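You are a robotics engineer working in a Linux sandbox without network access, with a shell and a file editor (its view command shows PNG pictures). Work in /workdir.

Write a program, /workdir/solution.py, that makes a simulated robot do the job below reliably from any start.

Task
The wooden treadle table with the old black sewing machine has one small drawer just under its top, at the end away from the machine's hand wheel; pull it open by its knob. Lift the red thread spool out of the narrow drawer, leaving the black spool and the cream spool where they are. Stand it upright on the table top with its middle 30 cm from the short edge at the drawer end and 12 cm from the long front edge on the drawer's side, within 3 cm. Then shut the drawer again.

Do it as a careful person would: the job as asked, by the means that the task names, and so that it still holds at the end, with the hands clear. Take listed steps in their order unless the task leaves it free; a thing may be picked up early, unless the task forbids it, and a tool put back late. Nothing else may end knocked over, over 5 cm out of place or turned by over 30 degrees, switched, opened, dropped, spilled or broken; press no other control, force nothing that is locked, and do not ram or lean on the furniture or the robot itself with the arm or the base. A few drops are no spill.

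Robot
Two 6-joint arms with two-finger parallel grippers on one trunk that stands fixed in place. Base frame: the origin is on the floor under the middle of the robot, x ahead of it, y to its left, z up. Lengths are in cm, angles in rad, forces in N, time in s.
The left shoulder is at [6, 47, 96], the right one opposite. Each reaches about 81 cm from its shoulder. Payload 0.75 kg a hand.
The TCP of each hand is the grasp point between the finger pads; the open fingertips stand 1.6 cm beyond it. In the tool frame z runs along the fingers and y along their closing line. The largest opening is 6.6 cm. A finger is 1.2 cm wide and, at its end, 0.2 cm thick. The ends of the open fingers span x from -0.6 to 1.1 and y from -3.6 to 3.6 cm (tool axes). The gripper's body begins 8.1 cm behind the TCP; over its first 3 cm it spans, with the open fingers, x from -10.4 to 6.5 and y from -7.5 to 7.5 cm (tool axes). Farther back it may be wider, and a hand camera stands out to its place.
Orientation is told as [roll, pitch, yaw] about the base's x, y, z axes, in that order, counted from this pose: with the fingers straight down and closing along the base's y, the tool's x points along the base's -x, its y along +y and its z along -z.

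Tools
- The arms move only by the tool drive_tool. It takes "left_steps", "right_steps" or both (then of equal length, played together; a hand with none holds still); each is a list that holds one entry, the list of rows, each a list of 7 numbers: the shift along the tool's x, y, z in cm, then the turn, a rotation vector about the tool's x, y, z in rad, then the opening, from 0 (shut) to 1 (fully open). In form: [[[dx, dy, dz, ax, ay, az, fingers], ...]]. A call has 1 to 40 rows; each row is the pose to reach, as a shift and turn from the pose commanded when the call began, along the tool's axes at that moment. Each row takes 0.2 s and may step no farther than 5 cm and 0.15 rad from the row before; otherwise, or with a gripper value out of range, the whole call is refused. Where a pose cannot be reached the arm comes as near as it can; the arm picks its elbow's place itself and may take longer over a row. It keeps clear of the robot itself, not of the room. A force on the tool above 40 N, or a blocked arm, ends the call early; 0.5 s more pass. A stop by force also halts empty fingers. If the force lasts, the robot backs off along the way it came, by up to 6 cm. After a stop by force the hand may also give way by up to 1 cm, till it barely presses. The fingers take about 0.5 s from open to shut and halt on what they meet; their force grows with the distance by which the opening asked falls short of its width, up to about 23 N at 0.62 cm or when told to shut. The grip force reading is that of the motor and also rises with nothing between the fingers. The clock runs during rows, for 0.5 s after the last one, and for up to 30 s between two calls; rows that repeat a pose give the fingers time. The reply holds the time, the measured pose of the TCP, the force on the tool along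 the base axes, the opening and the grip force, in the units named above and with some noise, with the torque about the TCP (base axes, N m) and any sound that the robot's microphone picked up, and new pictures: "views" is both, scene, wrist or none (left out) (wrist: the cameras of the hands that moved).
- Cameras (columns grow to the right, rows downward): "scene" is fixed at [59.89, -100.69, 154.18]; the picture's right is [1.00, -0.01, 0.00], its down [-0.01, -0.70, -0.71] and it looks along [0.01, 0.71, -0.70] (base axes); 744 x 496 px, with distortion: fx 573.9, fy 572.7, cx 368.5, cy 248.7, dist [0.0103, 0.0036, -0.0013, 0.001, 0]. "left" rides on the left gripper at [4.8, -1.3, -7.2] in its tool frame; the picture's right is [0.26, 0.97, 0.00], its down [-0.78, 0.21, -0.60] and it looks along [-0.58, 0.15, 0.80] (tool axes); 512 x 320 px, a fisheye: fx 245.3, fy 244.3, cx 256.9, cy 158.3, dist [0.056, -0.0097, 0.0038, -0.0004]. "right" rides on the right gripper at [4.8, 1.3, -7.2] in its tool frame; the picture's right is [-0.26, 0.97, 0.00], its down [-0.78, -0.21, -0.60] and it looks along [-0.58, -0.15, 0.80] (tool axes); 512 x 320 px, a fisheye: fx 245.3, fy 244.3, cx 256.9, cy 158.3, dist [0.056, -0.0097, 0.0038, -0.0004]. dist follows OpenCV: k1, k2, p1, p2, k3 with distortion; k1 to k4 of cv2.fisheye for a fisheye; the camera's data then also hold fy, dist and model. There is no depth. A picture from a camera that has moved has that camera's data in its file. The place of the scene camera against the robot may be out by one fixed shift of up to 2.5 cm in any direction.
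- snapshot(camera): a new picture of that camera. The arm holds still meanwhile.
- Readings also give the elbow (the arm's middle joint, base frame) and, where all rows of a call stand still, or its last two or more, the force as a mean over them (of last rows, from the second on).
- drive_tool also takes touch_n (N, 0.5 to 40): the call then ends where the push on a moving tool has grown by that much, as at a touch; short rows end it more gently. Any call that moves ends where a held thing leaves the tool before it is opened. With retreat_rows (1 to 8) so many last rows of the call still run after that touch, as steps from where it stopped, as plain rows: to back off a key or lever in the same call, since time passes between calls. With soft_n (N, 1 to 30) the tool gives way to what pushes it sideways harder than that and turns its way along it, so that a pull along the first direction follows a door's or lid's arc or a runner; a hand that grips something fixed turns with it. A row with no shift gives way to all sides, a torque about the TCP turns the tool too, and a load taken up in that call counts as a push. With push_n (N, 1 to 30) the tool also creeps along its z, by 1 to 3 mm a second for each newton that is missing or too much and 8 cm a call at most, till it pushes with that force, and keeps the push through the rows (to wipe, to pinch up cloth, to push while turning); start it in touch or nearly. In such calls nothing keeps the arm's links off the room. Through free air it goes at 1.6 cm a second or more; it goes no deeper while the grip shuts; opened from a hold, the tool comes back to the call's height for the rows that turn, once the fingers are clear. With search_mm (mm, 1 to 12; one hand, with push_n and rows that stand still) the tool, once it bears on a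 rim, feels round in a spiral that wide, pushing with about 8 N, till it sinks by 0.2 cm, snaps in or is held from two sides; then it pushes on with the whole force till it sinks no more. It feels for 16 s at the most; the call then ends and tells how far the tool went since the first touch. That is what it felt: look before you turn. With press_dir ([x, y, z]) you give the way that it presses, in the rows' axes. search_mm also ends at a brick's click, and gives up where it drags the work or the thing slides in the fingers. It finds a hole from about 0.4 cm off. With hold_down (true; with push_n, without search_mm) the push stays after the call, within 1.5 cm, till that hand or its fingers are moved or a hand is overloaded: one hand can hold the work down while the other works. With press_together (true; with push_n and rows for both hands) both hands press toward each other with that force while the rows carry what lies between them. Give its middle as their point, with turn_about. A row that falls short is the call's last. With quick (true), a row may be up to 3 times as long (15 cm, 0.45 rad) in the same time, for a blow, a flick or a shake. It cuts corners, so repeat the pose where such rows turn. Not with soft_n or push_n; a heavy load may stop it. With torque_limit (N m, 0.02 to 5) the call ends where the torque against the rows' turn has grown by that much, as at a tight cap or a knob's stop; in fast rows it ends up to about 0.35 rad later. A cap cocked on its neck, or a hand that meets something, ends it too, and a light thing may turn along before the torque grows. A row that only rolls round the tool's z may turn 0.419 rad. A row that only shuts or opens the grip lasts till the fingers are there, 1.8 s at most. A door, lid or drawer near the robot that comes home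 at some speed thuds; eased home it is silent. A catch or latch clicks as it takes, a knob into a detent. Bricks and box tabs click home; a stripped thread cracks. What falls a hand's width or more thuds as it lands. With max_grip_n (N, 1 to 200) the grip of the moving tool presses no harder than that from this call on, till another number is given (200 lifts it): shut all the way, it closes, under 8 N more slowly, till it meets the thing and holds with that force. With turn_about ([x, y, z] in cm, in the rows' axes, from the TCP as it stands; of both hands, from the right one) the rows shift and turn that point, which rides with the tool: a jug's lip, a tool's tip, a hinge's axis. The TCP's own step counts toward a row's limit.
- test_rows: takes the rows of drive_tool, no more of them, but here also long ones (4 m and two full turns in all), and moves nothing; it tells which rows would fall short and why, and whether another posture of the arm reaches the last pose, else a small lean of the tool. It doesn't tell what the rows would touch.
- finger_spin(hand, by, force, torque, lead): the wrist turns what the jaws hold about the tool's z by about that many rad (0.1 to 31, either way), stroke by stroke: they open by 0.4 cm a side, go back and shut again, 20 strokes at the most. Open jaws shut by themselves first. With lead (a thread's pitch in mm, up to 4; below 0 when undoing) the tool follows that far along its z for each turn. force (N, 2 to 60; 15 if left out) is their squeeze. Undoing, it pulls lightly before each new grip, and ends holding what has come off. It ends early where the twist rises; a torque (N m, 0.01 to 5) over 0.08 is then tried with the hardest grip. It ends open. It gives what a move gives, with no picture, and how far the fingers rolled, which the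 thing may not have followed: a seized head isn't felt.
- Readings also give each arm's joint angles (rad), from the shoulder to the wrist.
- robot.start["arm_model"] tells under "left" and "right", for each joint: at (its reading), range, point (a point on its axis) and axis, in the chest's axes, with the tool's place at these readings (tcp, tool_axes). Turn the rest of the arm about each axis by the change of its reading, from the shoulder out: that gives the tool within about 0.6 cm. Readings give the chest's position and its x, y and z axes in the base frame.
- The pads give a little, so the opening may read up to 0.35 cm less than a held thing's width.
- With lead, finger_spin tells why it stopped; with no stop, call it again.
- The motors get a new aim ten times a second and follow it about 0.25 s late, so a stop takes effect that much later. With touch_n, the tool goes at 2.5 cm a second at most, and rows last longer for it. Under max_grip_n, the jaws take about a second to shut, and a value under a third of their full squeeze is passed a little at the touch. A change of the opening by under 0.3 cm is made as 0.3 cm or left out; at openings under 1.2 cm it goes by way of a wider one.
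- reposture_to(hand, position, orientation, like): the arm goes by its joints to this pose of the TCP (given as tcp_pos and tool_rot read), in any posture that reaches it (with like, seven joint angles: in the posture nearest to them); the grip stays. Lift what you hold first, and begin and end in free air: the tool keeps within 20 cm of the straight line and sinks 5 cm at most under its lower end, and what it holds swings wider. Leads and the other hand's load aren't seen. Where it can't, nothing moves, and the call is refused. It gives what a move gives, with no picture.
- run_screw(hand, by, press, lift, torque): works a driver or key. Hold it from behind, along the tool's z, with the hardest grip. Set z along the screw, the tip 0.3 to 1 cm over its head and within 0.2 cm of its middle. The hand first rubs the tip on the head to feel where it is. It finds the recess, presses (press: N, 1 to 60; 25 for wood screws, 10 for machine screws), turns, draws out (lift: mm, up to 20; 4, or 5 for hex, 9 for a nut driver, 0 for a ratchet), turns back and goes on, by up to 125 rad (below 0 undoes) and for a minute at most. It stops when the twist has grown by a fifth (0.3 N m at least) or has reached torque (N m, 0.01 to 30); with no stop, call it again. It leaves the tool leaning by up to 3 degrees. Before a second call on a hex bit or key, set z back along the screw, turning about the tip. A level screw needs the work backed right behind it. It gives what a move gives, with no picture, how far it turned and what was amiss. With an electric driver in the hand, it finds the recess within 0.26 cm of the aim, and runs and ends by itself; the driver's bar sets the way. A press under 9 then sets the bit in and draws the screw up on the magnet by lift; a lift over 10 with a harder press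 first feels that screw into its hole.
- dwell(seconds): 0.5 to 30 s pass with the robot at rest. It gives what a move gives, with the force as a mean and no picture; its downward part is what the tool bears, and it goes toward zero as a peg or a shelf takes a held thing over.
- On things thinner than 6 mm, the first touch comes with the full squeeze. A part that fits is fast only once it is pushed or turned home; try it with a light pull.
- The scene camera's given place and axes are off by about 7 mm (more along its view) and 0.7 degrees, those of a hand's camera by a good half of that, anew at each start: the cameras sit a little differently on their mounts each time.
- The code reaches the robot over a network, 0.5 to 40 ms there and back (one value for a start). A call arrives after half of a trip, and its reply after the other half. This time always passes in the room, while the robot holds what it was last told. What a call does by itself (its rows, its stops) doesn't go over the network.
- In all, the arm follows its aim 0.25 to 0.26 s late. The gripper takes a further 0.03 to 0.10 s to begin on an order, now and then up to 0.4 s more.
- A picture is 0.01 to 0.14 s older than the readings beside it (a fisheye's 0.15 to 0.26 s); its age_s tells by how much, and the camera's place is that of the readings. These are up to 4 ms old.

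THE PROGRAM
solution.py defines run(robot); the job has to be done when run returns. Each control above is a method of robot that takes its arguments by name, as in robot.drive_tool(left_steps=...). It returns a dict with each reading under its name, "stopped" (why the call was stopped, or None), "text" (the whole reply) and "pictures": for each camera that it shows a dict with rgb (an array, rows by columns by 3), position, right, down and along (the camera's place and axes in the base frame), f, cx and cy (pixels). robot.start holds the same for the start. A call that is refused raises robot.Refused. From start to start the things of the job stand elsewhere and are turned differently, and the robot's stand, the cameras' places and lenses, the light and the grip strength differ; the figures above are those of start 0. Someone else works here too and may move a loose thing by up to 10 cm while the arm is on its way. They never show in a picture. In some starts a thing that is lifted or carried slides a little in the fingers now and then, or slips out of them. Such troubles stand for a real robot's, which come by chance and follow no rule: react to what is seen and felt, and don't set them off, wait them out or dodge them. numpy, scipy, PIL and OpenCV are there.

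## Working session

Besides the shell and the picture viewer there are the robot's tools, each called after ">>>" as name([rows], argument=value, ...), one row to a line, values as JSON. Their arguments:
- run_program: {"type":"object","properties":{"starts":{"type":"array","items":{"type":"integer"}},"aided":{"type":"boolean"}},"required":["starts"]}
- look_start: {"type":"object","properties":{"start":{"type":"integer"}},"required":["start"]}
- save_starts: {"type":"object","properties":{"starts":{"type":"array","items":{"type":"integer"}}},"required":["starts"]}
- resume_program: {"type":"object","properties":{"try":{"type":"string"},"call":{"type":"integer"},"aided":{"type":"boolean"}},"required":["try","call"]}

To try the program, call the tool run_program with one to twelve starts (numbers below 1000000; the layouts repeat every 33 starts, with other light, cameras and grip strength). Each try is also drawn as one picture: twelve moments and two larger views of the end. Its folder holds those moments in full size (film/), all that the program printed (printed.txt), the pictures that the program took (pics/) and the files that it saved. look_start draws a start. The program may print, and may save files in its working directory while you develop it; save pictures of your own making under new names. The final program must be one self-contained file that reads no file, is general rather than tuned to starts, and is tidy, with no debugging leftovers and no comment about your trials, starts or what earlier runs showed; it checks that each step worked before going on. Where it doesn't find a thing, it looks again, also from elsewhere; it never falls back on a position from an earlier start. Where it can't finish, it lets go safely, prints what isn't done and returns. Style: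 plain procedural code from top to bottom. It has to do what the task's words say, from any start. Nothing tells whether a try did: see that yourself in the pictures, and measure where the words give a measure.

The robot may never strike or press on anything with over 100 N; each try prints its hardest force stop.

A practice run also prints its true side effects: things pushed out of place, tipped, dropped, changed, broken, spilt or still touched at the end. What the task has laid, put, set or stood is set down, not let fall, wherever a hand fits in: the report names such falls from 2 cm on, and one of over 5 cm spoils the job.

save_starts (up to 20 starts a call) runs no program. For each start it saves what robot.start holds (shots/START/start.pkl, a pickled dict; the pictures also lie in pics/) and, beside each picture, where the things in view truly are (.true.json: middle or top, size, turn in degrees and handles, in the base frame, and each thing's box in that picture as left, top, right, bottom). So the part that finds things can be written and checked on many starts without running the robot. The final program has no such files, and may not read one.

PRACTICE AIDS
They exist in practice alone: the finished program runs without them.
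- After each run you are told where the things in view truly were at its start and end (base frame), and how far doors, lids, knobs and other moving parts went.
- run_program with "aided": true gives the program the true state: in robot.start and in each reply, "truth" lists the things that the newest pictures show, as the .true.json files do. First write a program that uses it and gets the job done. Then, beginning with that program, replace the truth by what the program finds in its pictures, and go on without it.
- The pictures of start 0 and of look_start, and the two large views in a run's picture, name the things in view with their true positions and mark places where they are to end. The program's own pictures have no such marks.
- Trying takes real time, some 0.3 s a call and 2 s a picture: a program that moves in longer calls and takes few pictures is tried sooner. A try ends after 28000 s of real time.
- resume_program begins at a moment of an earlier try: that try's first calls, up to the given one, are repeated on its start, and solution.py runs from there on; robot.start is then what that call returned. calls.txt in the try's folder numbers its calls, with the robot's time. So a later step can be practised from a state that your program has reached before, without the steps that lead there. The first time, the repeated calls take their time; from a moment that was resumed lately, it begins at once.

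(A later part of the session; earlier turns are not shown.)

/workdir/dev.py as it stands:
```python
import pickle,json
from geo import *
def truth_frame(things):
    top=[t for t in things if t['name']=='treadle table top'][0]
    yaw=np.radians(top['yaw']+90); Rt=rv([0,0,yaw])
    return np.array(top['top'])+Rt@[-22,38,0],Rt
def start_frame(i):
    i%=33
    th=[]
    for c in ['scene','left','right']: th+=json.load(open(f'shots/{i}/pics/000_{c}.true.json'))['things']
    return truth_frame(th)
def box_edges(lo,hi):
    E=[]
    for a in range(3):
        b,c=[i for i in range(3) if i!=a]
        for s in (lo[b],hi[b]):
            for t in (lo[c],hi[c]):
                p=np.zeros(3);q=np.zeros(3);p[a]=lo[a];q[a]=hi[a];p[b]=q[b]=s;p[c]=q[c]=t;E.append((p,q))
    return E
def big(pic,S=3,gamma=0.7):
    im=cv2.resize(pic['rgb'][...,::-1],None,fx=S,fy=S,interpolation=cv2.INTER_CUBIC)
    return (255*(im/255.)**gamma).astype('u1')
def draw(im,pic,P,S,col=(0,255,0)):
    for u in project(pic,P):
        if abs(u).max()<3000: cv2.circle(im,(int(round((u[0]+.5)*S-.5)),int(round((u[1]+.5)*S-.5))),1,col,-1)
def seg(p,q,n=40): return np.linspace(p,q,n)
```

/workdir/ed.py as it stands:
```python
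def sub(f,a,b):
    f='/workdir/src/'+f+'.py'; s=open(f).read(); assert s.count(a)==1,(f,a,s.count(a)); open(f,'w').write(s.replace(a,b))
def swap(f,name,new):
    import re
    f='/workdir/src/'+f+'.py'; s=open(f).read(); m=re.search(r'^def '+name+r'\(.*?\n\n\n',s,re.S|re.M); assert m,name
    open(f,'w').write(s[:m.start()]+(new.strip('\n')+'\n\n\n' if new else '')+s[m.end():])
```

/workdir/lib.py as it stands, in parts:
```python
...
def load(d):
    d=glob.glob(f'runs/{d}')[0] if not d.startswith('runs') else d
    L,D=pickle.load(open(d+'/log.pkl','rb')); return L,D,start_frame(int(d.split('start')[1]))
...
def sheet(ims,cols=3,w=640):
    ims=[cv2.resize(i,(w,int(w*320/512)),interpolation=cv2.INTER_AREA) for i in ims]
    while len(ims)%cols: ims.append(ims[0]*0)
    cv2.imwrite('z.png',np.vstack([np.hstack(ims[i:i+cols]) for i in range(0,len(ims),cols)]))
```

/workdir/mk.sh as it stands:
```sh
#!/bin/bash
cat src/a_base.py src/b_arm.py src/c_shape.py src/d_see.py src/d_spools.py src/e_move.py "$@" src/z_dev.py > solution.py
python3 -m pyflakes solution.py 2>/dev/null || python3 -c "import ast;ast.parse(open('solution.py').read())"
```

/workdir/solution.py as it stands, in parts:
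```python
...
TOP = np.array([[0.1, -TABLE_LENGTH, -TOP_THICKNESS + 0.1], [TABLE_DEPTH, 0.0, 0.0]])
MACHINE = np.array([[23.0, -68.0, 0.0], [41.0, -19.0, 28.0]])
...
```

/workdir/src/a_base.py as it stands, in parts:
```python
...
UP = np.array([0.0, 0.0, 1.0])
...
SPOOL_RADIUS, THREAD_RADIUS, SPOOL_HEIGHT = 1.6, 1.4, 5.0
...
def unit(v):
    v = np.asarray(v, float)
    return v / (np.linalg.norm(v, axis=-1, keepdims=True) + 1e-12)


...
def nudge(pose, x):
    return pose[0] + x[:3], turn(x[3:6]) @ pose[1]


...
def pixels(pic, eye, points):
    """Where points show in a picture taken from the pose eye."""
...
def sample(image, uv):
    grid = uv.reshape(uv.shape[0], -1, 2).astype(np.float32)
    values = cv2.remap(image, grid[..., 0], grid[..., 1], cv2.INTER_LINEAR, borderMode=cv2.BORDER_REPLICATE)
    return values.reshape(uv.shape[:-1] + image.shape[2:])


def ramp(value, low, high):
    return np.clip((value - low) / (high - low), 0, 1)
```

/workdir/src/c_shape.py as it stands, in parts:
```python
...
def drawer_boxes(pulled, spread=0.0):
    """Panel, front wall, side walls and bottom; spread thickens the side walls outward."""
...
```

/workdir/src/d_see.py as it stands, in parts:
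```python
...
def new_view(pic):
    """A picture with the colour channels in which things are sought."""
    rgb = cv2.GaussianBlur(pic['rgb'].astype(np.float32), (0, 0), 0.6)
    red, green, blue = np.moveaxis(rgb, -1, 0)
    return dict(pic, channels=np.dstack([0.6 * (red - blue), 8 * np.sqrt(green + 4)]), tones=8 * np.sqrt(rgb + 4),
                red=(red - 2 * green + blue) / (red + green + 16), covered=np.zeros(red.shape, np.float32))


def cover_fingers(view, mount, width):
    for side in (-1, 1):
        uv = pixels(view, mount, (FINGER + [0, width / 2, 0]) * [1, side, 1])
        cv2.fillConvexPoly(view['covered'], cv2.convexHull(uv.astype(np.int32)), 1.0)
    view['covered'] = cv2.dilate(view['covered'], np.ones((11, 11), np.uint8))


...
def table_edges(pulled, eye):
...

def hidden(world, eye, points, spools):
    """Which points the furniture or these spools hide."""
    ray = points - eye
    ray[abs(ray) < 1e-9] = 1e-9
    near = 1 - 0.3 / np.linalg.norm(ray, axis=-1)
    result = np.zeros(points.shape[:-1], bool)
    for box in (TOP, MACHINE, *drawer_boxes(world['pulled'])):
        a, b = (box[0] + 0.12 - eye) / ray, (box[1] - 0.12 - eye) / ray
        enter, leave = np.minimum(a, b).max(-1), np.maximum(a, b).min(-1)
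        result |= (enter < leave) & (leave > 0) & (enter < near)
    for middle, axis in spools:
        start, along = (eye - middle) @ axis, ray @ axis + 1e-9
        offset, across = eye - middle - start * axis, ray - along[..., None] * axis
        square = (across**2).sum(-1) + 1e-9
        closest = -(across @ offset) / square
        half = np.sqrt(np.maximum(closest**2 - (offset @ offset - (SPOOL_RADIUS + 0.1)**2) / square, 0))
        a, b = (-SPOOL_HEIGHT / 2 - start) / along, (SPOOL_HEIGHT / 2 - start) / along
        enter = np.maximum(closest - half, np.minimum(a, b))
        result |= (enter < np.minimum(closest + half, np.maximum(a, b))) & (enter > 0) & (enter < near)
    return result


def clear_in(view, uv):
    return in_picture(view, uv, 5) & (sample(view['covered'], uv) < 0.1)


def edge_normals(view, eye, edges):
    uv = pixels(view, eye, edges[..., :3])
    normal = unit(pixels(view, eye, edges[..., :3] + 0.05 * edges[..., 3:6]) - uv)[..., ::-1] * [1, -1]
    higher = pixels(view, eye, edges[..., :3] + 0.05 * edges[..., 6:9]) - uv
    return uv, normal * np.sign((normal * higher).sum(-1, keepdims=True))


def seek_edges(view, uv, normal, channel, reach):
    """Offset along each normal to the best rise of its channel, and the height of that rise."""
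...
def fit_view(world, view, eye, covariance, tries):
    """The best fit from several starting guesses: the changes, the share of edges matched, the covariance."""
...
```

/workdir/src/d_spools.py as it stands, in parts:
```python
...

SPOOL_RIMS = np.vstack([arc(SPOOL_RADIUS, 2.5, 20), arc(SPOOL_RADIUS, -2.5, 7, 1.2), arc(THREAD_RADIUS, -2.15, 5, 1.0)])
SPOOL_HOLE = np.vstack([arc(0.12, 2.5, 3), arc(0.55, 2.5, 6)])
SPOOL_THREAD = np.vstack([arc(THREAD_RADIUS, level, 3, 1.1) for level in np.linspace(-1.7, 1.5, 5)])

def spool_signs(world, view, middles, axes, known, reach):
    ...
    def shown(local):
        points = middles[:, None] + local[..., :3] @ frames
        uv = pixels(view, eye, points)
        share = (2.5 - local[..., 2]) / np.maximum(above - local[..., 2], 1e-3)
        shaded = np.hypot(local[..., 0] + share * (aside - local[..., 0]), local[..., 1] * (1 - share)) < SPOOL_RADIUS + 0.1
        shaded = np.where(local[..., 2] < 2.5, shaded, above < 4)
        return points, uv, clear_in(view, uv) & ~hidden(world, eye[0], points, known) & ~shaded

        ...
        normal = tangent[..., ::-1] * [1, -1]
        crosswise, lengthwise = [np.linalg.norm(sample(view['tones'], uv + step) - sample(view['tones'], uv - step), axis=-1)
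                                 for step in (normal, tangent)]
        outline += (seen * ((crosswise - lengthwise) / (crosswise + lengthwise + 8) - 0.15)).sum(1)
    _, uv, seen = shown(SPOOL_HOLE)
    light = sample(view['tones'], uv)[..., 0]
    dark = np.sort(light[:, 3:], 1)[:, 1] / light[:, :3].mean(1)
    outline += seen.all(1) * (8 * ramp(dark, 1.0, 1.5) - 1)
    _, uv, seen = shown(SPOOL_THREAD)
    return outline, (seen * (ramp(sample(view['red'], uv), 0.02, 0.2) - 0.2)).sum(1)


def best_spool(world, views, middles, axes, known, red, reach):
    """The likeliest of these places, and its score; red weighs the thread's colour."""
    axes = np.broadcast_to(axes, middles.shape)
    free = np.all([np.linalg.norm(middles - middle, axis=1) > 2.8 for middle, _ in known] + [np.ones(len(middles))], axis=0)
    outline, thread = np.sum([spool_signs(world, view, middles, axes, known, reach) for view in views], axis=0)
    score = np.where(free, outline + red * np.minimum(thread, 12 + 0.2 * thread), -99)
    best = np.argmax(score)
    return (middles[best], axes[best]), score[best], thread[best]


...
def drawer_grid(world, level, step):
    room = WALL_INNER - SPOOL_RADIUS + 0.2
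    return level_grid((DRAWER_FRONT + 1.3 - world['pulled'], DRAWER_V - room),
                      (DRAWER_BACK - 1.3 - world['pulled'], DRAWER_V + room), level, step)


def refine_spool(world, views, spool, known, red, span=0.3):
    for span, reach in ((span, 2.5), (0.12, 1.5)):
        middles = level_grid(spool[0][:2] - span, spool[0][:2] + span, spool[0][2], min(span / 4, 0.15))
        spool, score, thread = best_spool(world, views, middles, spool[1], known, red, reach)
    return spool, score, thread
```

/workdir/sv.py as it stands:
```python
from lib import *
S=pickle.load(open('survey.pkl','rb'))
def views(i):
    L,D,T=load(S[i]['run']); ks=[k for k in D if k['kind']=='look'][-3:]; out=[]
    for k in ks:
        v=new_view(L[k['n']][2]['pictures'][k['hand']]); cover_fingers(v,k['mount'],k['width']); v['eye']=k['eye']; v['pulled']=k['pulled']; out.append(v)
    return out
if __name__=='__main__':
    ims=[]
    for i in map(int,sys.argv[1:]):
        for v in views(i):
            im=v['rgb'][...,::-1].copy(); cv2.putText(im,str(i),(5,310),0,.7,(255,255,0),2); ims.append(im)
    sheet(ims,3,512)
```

```bash
cd /workdir && cat > r3.py <<'E'
from sv import *
L,D,T=load(S[2]['run'])
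for t in L[0][2]['truth']:
    if 'table' in t['name'] or 'drawer' in t['name']: print({k:(np.round((np.array(v)-T[0])@T[1],2).tolist() if k in('centre','top','handle','at') else v) for k,v in t.items()})
ims=[]
for i in (31,14,2):
    L,D,T=load(S[i]['run']); ks=[k for k in D if k['kind']=='look'][-3:]
    print(i,S[i]['arm'],S[i]['share'],ks[0]['mount'][0])
    for k in ks:
        pic=L[k['n']][2]['pictures'][k['hand']]; v=new_view(pic); cover_fingers(v,k['mount'],k['width'])
        im=cv2.resize(pic['rgb'][...,::-1],None,fx=2,fy=2,interpolation=cv2.INTER_CUBIC); im=(255*(im/255.)**.65).astype('u1')
        E=table_edges(k['pulled'],k['eye'][0]); E=E[~hidden(dict(pulled=22.5),k['eye'][0],E[:,:3],[])]
        uv,n=edge_normals(v,k['eye'],E); o,g=seek_edges(v,uv,n,E[:,9],3); ok=clear_in(v,uv)
        for u,a,b in zip(uv[ok],o[ok],g[ok]): cv2.circle(im,tuple(((u+.5)*2).astype(int).tolist()),3,(255,128,0) if b<8 else (0,255,0) if abs(a)<1.5 else (0,0,255),-1)
        ims.append(im)
sheet(ims,3,600)
E
python3 r3.py; sed -n '/def start_frame/,/return/p' dev.py
```

```text
{'name': 'treadle table drawer', 'centre': [14.36, -11.44, -7.6], 'handles': [[54.2, 10.8, 68.4]], 'moves': 'slides', 'axis': [-0.91, 0.42, 0.0], 'now': 0.0, 'shut_open': [0.0, 22.5]}
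{'name': 'treadle table top', 'top': [22.0, -38.0, 0.0], 'size': [70.0, 38.0], 'yaw': -115.0}
31 right [np.float64(0.82), np.float64(0.89), np.float64(0.9)] [ 4.3   1.25 -6.46]
14 left [np.float64(0.91), np.float64(0.87), np.float64(0.75)] [ 4.65 -1.43 -6.63]
2 left [np.float64(0.9), np.float64(0.93), np.float64(0.84)] [ 4.64 -1.49 -7.45]
def start_frame(i):
    i%=33
    th=[]
    for c in ['scene','left','right']: th+=json.load(open(f'shots/{i}/pics/000_{c}.true.json'))['things']
    return truth_frame(th)
```

View /workdir/z.png

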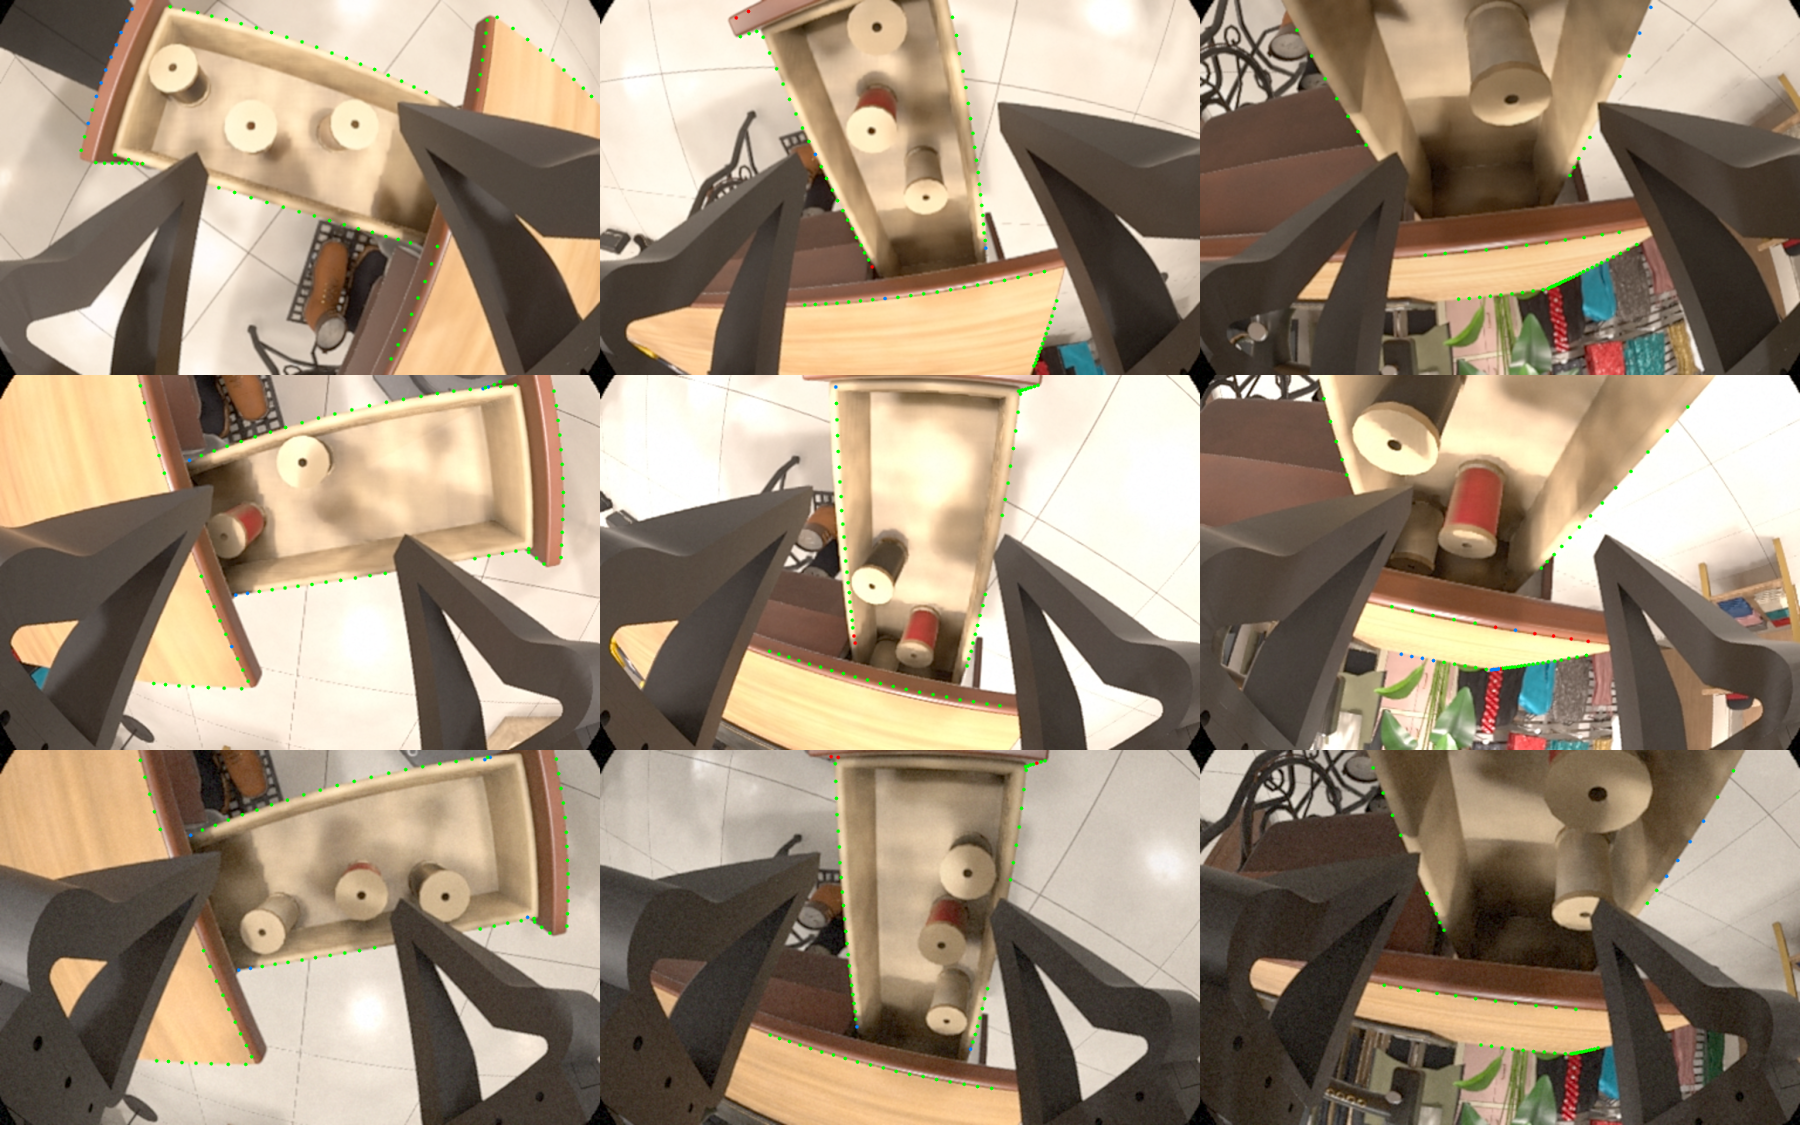

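```bash
cd /workdir && cat > r4.py <<'E'
from sv import *
mode=sys.argv[1]; res=[]
for i in sorted(S):
    V=views(i); w=dict(pulled=22.5,others=[(p-[.3,0,0],UP) for p in S[i]['spools']],red=None); sh=[]; pl=[]
    for v in V:
        r,g,b=np.moveaxis(cv2.GaussianBlur(v['rgb'].astype(np.float32),(0,0),0.6),-1,0)
        if mode=='gb': v['channels'][...,0]=1.1*(g-b)
        x,s,_=fit_view(w,v,v['eye'],np.diag(np.square([.35]*3+[.015]*3+[.15])),8); v['eye']=nudge(v['eye'],x); sh.append(s); pl.append(22.5+x[6])
    o=[]
    for p in S[i]['spools']:
        if p[0]>2: continue
        best=max((refine_spool(w,V,(p+[-.3,0,dz],UP),[],0,0.4) for dz in np.arange(-.3,.46,.075)),key=lambda b:b[1])
        res.append(np.r_[best[0][0]-p,best[1]]); o.append(np.round(res[-1],2))
    if i in (14,31) or abs(np.mean(o,0)[0]+.3)>.15: print(i,np.round(sh,2),np.round(pl,2),*o)
print(mode,np.mean(res,0),np.std(res,0))
E
(python3 r4.py rb > o0.txt & python3 r4.py gb > o1.txt; wait); cat o0.txt o1.txt; python3 -c "
from sv import *
for i in (0,2,4,6,20):
  L,D,T=load(S[i]['run'])
  for t in L[0][2]['truth']:
    if 'handles' in t and 'drawer' in t['name']: print((np.array(t['handles'][0])-T[0])@T[1])
"
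```

```text
14 [0.9  0.89 0.74] [22.44 22.46 22.5 ] [-0.27  0.03  0.3  39.  ] [-0.16  0.1   0.45 44.71]
28 [0.85 0.85 0.85] [22.51 22.59 22.5 ] [-0.03 -0.03 -0.3  54.52] [-0.26 -0.03  0.   41.6 ]
30 [0.93 0.95 0.89] [22.51 22.48 22.5 ] [-0.08 -0.01 -0.15 64.67] [-0.1   0.06 -0.15 64.38] [-0.23  0.06  0.08 39.94]
31 [0.79 0.89 0.88] [22.45 22.42 22.5 ] [-0.3   0.04  0.3  36.77] [-0.3   0.07  0.   58.  ] [-0.26 -0.    0.   38.64]
rb [-0.28  0.04 -0.   45.83] [0.08 0.05 0.13 8.83]
14 [0.93 0.96 0.96] [22.52 22.44 22.5 ] [-0.17  0.03  0.   48.65] [-0.23  0.04  0.   64.56]
30 [0.94 0.97 0.88] [22.5  22.48 22.5 ] [-0.07 -0.03 -0.15 69.29] [-0.14  0.06 -0.08 66.76] [-0.2   0.06  0.   39.98]
31 [0.83 0.94 0.91] [22.46 22.43 22.5 ] [-0.3   0.04  0.15 38.39] [-0.31  0.07  0.08 60.09] [-0.33  0.04 -0.15 39.31]
gb [-0.28  0.04 -0.   47.18] [0.08 0.05 0.1  9.58]
[ -0.05 -11.46  -7.6 ]
[ -0.   -11.41  -7.6 ]
[ -0.09 -11.45  -7.6 ]
[ -0.05 -11.46  -7.6 ]
[ -0.   -11.41  -7.6 ]
```

```bash
cd /workdir && python3 - <<'E'
from ed import *
sub('d_see','0.6 * (red - blue)','1.1 * (green - blue)')
E
cat > r5.py <<'E'
from sv import *
rows=[]
for d in sorted(glob.glob('runs/01[3-8]_*')):
    try: L,D,T=load(d)
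    except Exception: continue
    for k in D:
        if k['kind']!='look' or k['share']<.7: continue
        e=k['eye']
        if e[0][0]>-0.5: pass
        v=new_view(L[k['n']][2]['pictures'][k['hand']]); cover_fingers(v,k['mount'],k['width'])
        ray=unit(np.array([0.3,0,-1])-e[0]*[1,0,1]); n=np.array([ray[2],0,-ray[0]]); ang=np.degrees(np.arctan2(-n[2],-n[0]))
        s=np.arange(0,1.6,.02); P=np.array([0.8,0,-1])+s[:,None,None]*n+np.arange(-4.0,-1.4,.5)[:,None]*[0,1,0]
        uv=pixels(v,e,P)
        if not clear_in(v,uv).all(): continue
        prof=sample(v['channels'],uv)[...,1].mean(1); g=np.convolve(np.gradient(prof),np.ones(5)/5,'same'); j=np.argmax(g[10:-3])+10
        if prof[-1]-prof[10]>20: rows.append((ang,s[j],np.linalg.norm(e[0][[0,2]])))
rows=np.array(rows)
for a in range(-10,90,8):
    r=rows[(rows[:,0]>=a)&(rows[:,0]<a+8)]
    if len(r):
        t=np.radians(r[:,0].mean()); n=np.array([-np.cos(t),-np.sin(t)]); model=(np.array([.55,-1.5])-[.8,-1])@n+.5
        print(round(r[:,0].mean()),len(r),np.round(np.percentile(r[:,1],[20,50,80]),2),'model %.2f'%model)
E
python3 r5.py
```

```text
27 5 [0.52 0.6  0.66] model 0.95
35 106 [0.68 0.74 0.76] model 0.99
39 2 [0.64 0.68 0.72] model 1.01
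54 1 [0.84 0.84 0.84] model 1.05
55 3 [0.81 0.82 0.82] model 1.05
78 1 [0.7 0.7 0.7] model 1.04
91 1 [0.78 0.78 0.78] model 0.99
```

```bash
cd /workdir && cat > r6.py <<'E'
from sv import *
ims=[]
for i in (4,12,22,16):
    V=views(i); w=dict(pulled=22.5,others=[]); p=S[i]['spools'][0]-[.28,0,0]
    for v in V[1:]:
        Z=6; c=pixels(v,v['eye'],p-UP).astype(int); im=cv2.copyMakeBorder(v['rgb'][...,::-1],40,40,40,40,0)[c[1]:c[1]+80,c[0]:c[0]+80]
        im=cv2.resize((255*np.clip(im/140.,0,1)**.6).astype('u1'),None,fx=5,fy=5,interpolation=cv2.INTER_CUBIC)
        t=unit((v['eye'][0]-p)*[1,1,0]); F=np.array([t,np.cross(UP,t),UP])
        for u in pixels(v,v['eye'],p+SPOOL_RIMS[:,:3]@F): cv2.circle(im,tuple(((u-c+40.5)*5).astype(int).tolist()),2,(0,255,0),-1)
        ims.append(im)
cv2.imwrite('z.png',np.vstack([np.hstack(ims[:4]),np.hstack(ims[4:])]))
E
python3 r6.py
```

```text
(no output)
```

View /workdir/z.png

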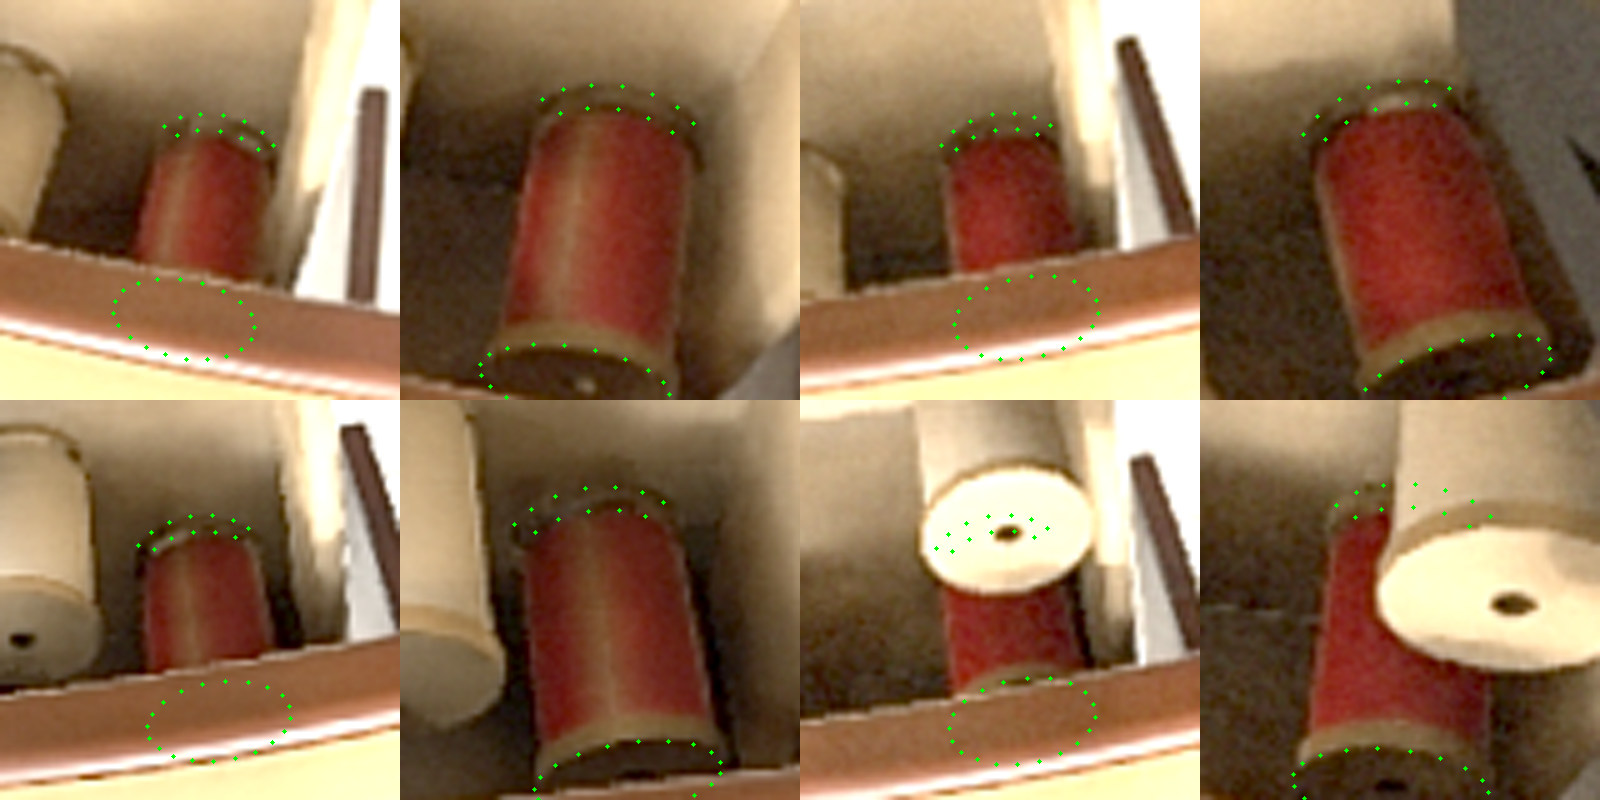

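```bash
cd /workdir && python3 - <<'E'
from ed import *
sub('d_see',"def hidden(world, eye, points, spools):","def hidden(world, eye, points, spools, margin=0.0):")
sub('d_see','"""Which points the furniture or these spools hide."""','"""Which points the furniture or these spools hide; the margin is added round the top."""')
sub('d_see',"for box in (TOP, MACHINE, *drawer_boxes(world['pulled'])):\n        a, b","for box in (TOP + [[-margin], [margin]], MACHINE, *drawer_boxes(world['pulled'])):\n        a, b")
sub('d_spools',"~hidden(world, eye[0], points, known)","~hidden(world, eye[0], points, known, 0.15)")
sub('d_spools',"SPOOL_RIMS = np.vstack([arc(SPOOL_RADIUS, 2.5, 20), arc(SPOOL_RADIUS, -2.5, 7, 1.2), arc(THREAD_RADIUS, -2.15, 5, 1.0)])",
"SPOOL_RIMS = np.vstack([arc(SPOOL_RADIUS, 2.5, 20), arc(SPOOL_RADIUS, 2.1, 6, 1.0),\n                        arc(THREAD_RADIUS, -2.1, 6, 1.0), arc(SPOOL_RADIUS, -2.5, 6, 1.2)])")
sub('d_spools',"SPOOL_THREAD = np.vstack([arc(THREAD_RADIUS, level, 3, 1.1) for level in np.linspace(-1.7, 1.5, 5)])",
"SPOOL_THREAD = np.vstack([arc(THREAD_RADIUS, level, 3, 1.1) for level in (-1.85, -1.4, -0.5, 0.5, 1.2, 1.6)])\nSPOOL_WOOD = np.vstack([arc(SPOOL_RADIUS, 2.3, 3, 1.1), arc(SPOOL_RADIUS, -2.3, 3, 1.1), arc(1.0, 2.5, 3)])")
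sub('d_spools',"shaded = np.where(local[..., 2] < 2.5, shaded, above < 4)","shaded = np.where(local[..., 2] < 2, shaded, above < 3)")
sub('d_spools',"""    _, uv, seen = shown(SPOOL_THREAD)
    return outline, (seen * (ramp(sample(view['red'], uv), 0.02, 0.2) - 0.2)).sum(1)
""","""    thread = 0.0
    for local, weight in ((SPOOL_THREAD, 1), (SPOOL_WOOD, -1)):
        _, uv, seen = shown(local)
        thread += weight * (seen * (ramp(sample(view['red'], uv), 0.03, 0.22) - 0.15)).sum(1)
    return outline, thread
""")
sub('d_spools',"outline + red * np.minimum(thread, 12 + 0.2 * thread)","outline + red * thread")
E
cat > r2.py <<'E'
from sv import *
for i in sorted(S)[int(sys.argv[1])::2]:
    w=dict(pulled=22.5,others=[],red=None); V=views(i); G=drawer_grid(w,-6.8,0.25); known=[]; o=[]
    if i in (14,31):
      for v in V:
        x,s,_=fit_view(w,v,v['eye'],np.diag(np.square([.35]*3+[.015]*3+[.15])),8); v['eye']=nudge(v['eye'],x)
    for k in range(4):
        s,sc,th=best_spool(w,V,G,UP,known,0.7,3.5); s,sc2,th=refine_spool(w,V,s,known,0.7)
        known.append(s); d=[np.linalg.norm(s[0]-p) for p in S[i]['spools']]; j=np.argmin(d); e=(s[0]-S[i]['spools'][j])[:2]+[.28,-.04]
        if k==3 or abs(e).max()>.13 or sc2<20 or (j==0 and th<15) or (j and th>-1): o.append('%d:%d u%5.1f %s %4.1f/%4.1f r%4.1f'%(k,j,s[0][0],'(%5.2f %5.2f)'%tuple(e) if d[j]<1.5 else '--',sc,sc2,th))
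    print('%2d'%i,*o,sep=' | ',flush=True)
E
(python3 r2.py 0 > o0.txt & python3 r2.py 1 > o1.txt; wait); sort -n o0.txt o1.txt
```

```text
 0 | 2:2 u  6.1 ( 0.31 -0.01) 10.6/ 9.9 r-3.8 | 3:2 u  5.7 --  4.6/ 2.2 r-1.1
 1 | 2:2 u-17.4 (-0.03 -0.06) 40.1/46.9 r-0.3 | 3:0 u  3.8 -- -0.1/ 0.3 r 0.6
 2 | 3:2 u-14.9 --  4.2/-1.4 r-0.8
 3 | 1:0 u-12.8 (-0.02 -0.02) 42.7/48.2 r10.2 | 2:2 u  6.7 ( 0.49  0.03) 11.0/ 6.3 r-3.0 | 3:2 u  3.8 -- -0.1/-2.6 r-2.9
 4 | 0:1 u -7.6 ( 0.05  0.05) 50.6/54.8 r 0.0 | 2:2 u  4.7 ( 0.26 -0.01) 17.7/21.3 r-3.7 | 3:0 u  6.6 --  1.0/ 0.2 r 2.2
 5 | 1:2 u-17.0 (-0.04 -0.01) 44.4/47.9 r 0.0 | 3:1 u  7.1 --  2.0/-3.1 r-0.9
 6 | 0:0 u-17.3 (-0.00  0.03) 45.5/51.0 r13.0 | 1:1 u-11.3 (-0.03  0.03) 36.7/40.2 r 0.3 | 3:2 u  5.3 --  1.8/-0.1 r 2.5
 7 | 0:1 u -5.6 (-0.10 -0.08) 61.6/67.3 r-1.0 | 1:0 u-11.7 (-0.04  0.04) 47.8/49.3 r12.5 | 2:2 u  7.3 ( 0.82 -0.24)  6.7/ 3.1 r-3.0 | 3:0 u -9.0 --  4.7/ 3.2 r 1.8
 8 | 1:2 u-17.2 (-0.09  0.06) 41.4/46.3 r 0.2 | 3:0 u  5.0 --  8.9/ 5.8 r 7.2
 9 | 1:1 u -6.7 (-0.01  0.02) 45.1/56.0 r 0.4 | 2:2 u  5.5 ( 0.20 -0.04)  9.2/11.9 r-3.1 | 3:2 u  5.4 --  3.4/-0.5 r-3.5
10 | 1:1 u-11.8 (-0.05  0.01) 40.4/47.2 r-0.0 | 3:2 u  5.2 --  4.8/-1.8 r 4.0
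11 | 1:1 u-10.9 ( 0.04  0.03) 44.3/48.9 r 0.0 | 3:2 u  3.9 --  4.3/ 1.8 r 0.3
12 | 1:0 u  5.9 ( 0.22 -0.07) 30.2/32.7 r27.3 | 2:2 u  5.3 ( 0.27 -0.05) 10.0/ 7.0 r-3.9 | 3:0 u  4.5 --  4.3/-0.2 r-2.1
13 | 0:0 u -7.0 (-0.13 -0.01) 68.6/75.8 r21.7 | 1:1 u-11.4 ( 0.01  0.00) 40.5/45.3 r-0.0 | 3:2 u  3.4 --  1.1/-0.0 r-0.4
14 | 2:2 u  6.8 ( 0.75 -0.25)  6.0/ 3.2 r-2.4 | 3:0 u  3.3 --  5.3/-0.7 r-1.9
15 | 2:2 u  5.3 ( 0.17 -0.03)  8.9/10.4 r-4.6 | 3:2 u  6.7 --  3.7/-0.1 r 0.1
16 | 0:1 u-13.1 (-0.05 -0.00) 38.1/45.8 r-0.8 | 2:0 u  4.8 (-0.19 -0.03) 21.4/25.2 r17.5 | 3:0 u  4.7 --  6.0/ 1.5 r 0.2
17 | 1:2 u-17.2 ( 0.01 -0.01) 40.0/47.1 r-0.2 | 3:0 u  1.1 --  1.4/-2.7 r-5.2
18 | 0:0 u-11.7 (-0.05  0.08) 50.4/57.1 r14.5 | 3:1 u  5.6 --  4.7/-0.7 r 0.5
19 | 1:1 u -9.1 (-0.08 -0.03) 49.3/55.0 r 0.1 | 2:2 u  3.2 ( 0.16 -0.02) 20.6/24.6 r-4.7 | 3:1 u-13.5 --  3.6/-2.5 r-0.3
20 | 0:0 u-15.7 (-0.04 -0.09) 50.1/54.6 r 8.6 | 1:1 u-10.5 (-0.07 -0.01) 40.3/44.6 r 0.1 | 3:2 u  3.7 --  4.7/ 1.3 r-0.8
21 | 0:0 u-17.2 (-0.09  0.01) 45.8/51.1 r 9.7 | 1:1 u -9.4 (-0.07  0.10) 43.8/44.8 r-0.5 | 3:2 u  4.6 --  2.1/-5.3 r-2.0
22 | 0:1 u-10.0 ( 0.01 -0.01) 30.8/41.1 r-0.5 | 1:0 u  6.1 ( 0.07  0.17) 26.3/26.8 r27.2 | 3:2 u  4.4 --  5.0/ 3.7 r 0.0
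23 | 1:1 u-13.1 (-0.02 -0.11) 34.9/35.9 r-0.9 | 2:0 u  4.2 ( 0.19 -0.10) 33.7/38.9 r25.5 | 3:0 u  5.7 --  2.5/-2.0 r-0.9
24 | 0:0 u-11.6 (-0.06 -0.04) 52.0/52.9 r13.5 | 1:2 u-16.8 (-0.04  0.06) 43.6/46.5 r 0.5 | 3:1 u  4.3 --  3.0/-0.4 r-1.3
25 | 0:1 u -6.1 ( 0.08 -0.05) 54.6/64.5 r 0.4 | 1:0 u-13.7 ( 0.03  0.08) 47.7/52.0 r11.4 | 2:2 u  6.1 ( 0.26 -0.08)  8.9/ 5.8 r-3.2 | 3:2 u  4.8 --  2.8/-2.9 r-2.6
26 | 1:0 u-12.6 ( 0.03  0.09) 47.3/56.0 r11.8 | 3:1 u  5.2 --  4.1/-1.1 r-3.3
27 | 0:1 u -8.4 (-0.04 -0.07) 56.2/61.1 r-0.0 | 1:0 u-14.0 ( 0.05 -0.04) 41.7/45.5 r 8.2 | 2:2 u  3.8 ( 0.20 -0.03) 18.9/21.1 r-4.5 | 3:2 u  6.6 --  0.9/-0.6 r-2.7
28 | 2:0 u  2.9 ( 0.26  0.08) 33.4/42.7 r35.7 | 3:1 u  0.0 --  2.9/-1.1 r-1.0
29 | 1:1 u-10.8 ( 0.06 -0.01) 39.0/42.1 r 0.2 | 3:2 u  5.0 --  5.0/ 0.8 r 3.7
30 | 2:2 u-13.3 ( 0.10  0.08) 38.8/41.4 r-0.9 | 3:2 u-15.2 --  5.2/-0.9 r-0.8
31 | 1:0 u-11.4 ( 0.06  0.00) 48.4/50.8 r14.7 | 2:2 u-17.4 (-0.01 -0.00) 34.8/42.7 r-0.2 | 3:1 u  4.9 --  3.9/-1.5 r-1.1
32 | 2:1 u-13.2 (-0.01  0.01) 43.0/46.5 r-0.8 | 3:2 u  5.0 --  2.5/-1.1 r 0.6
```

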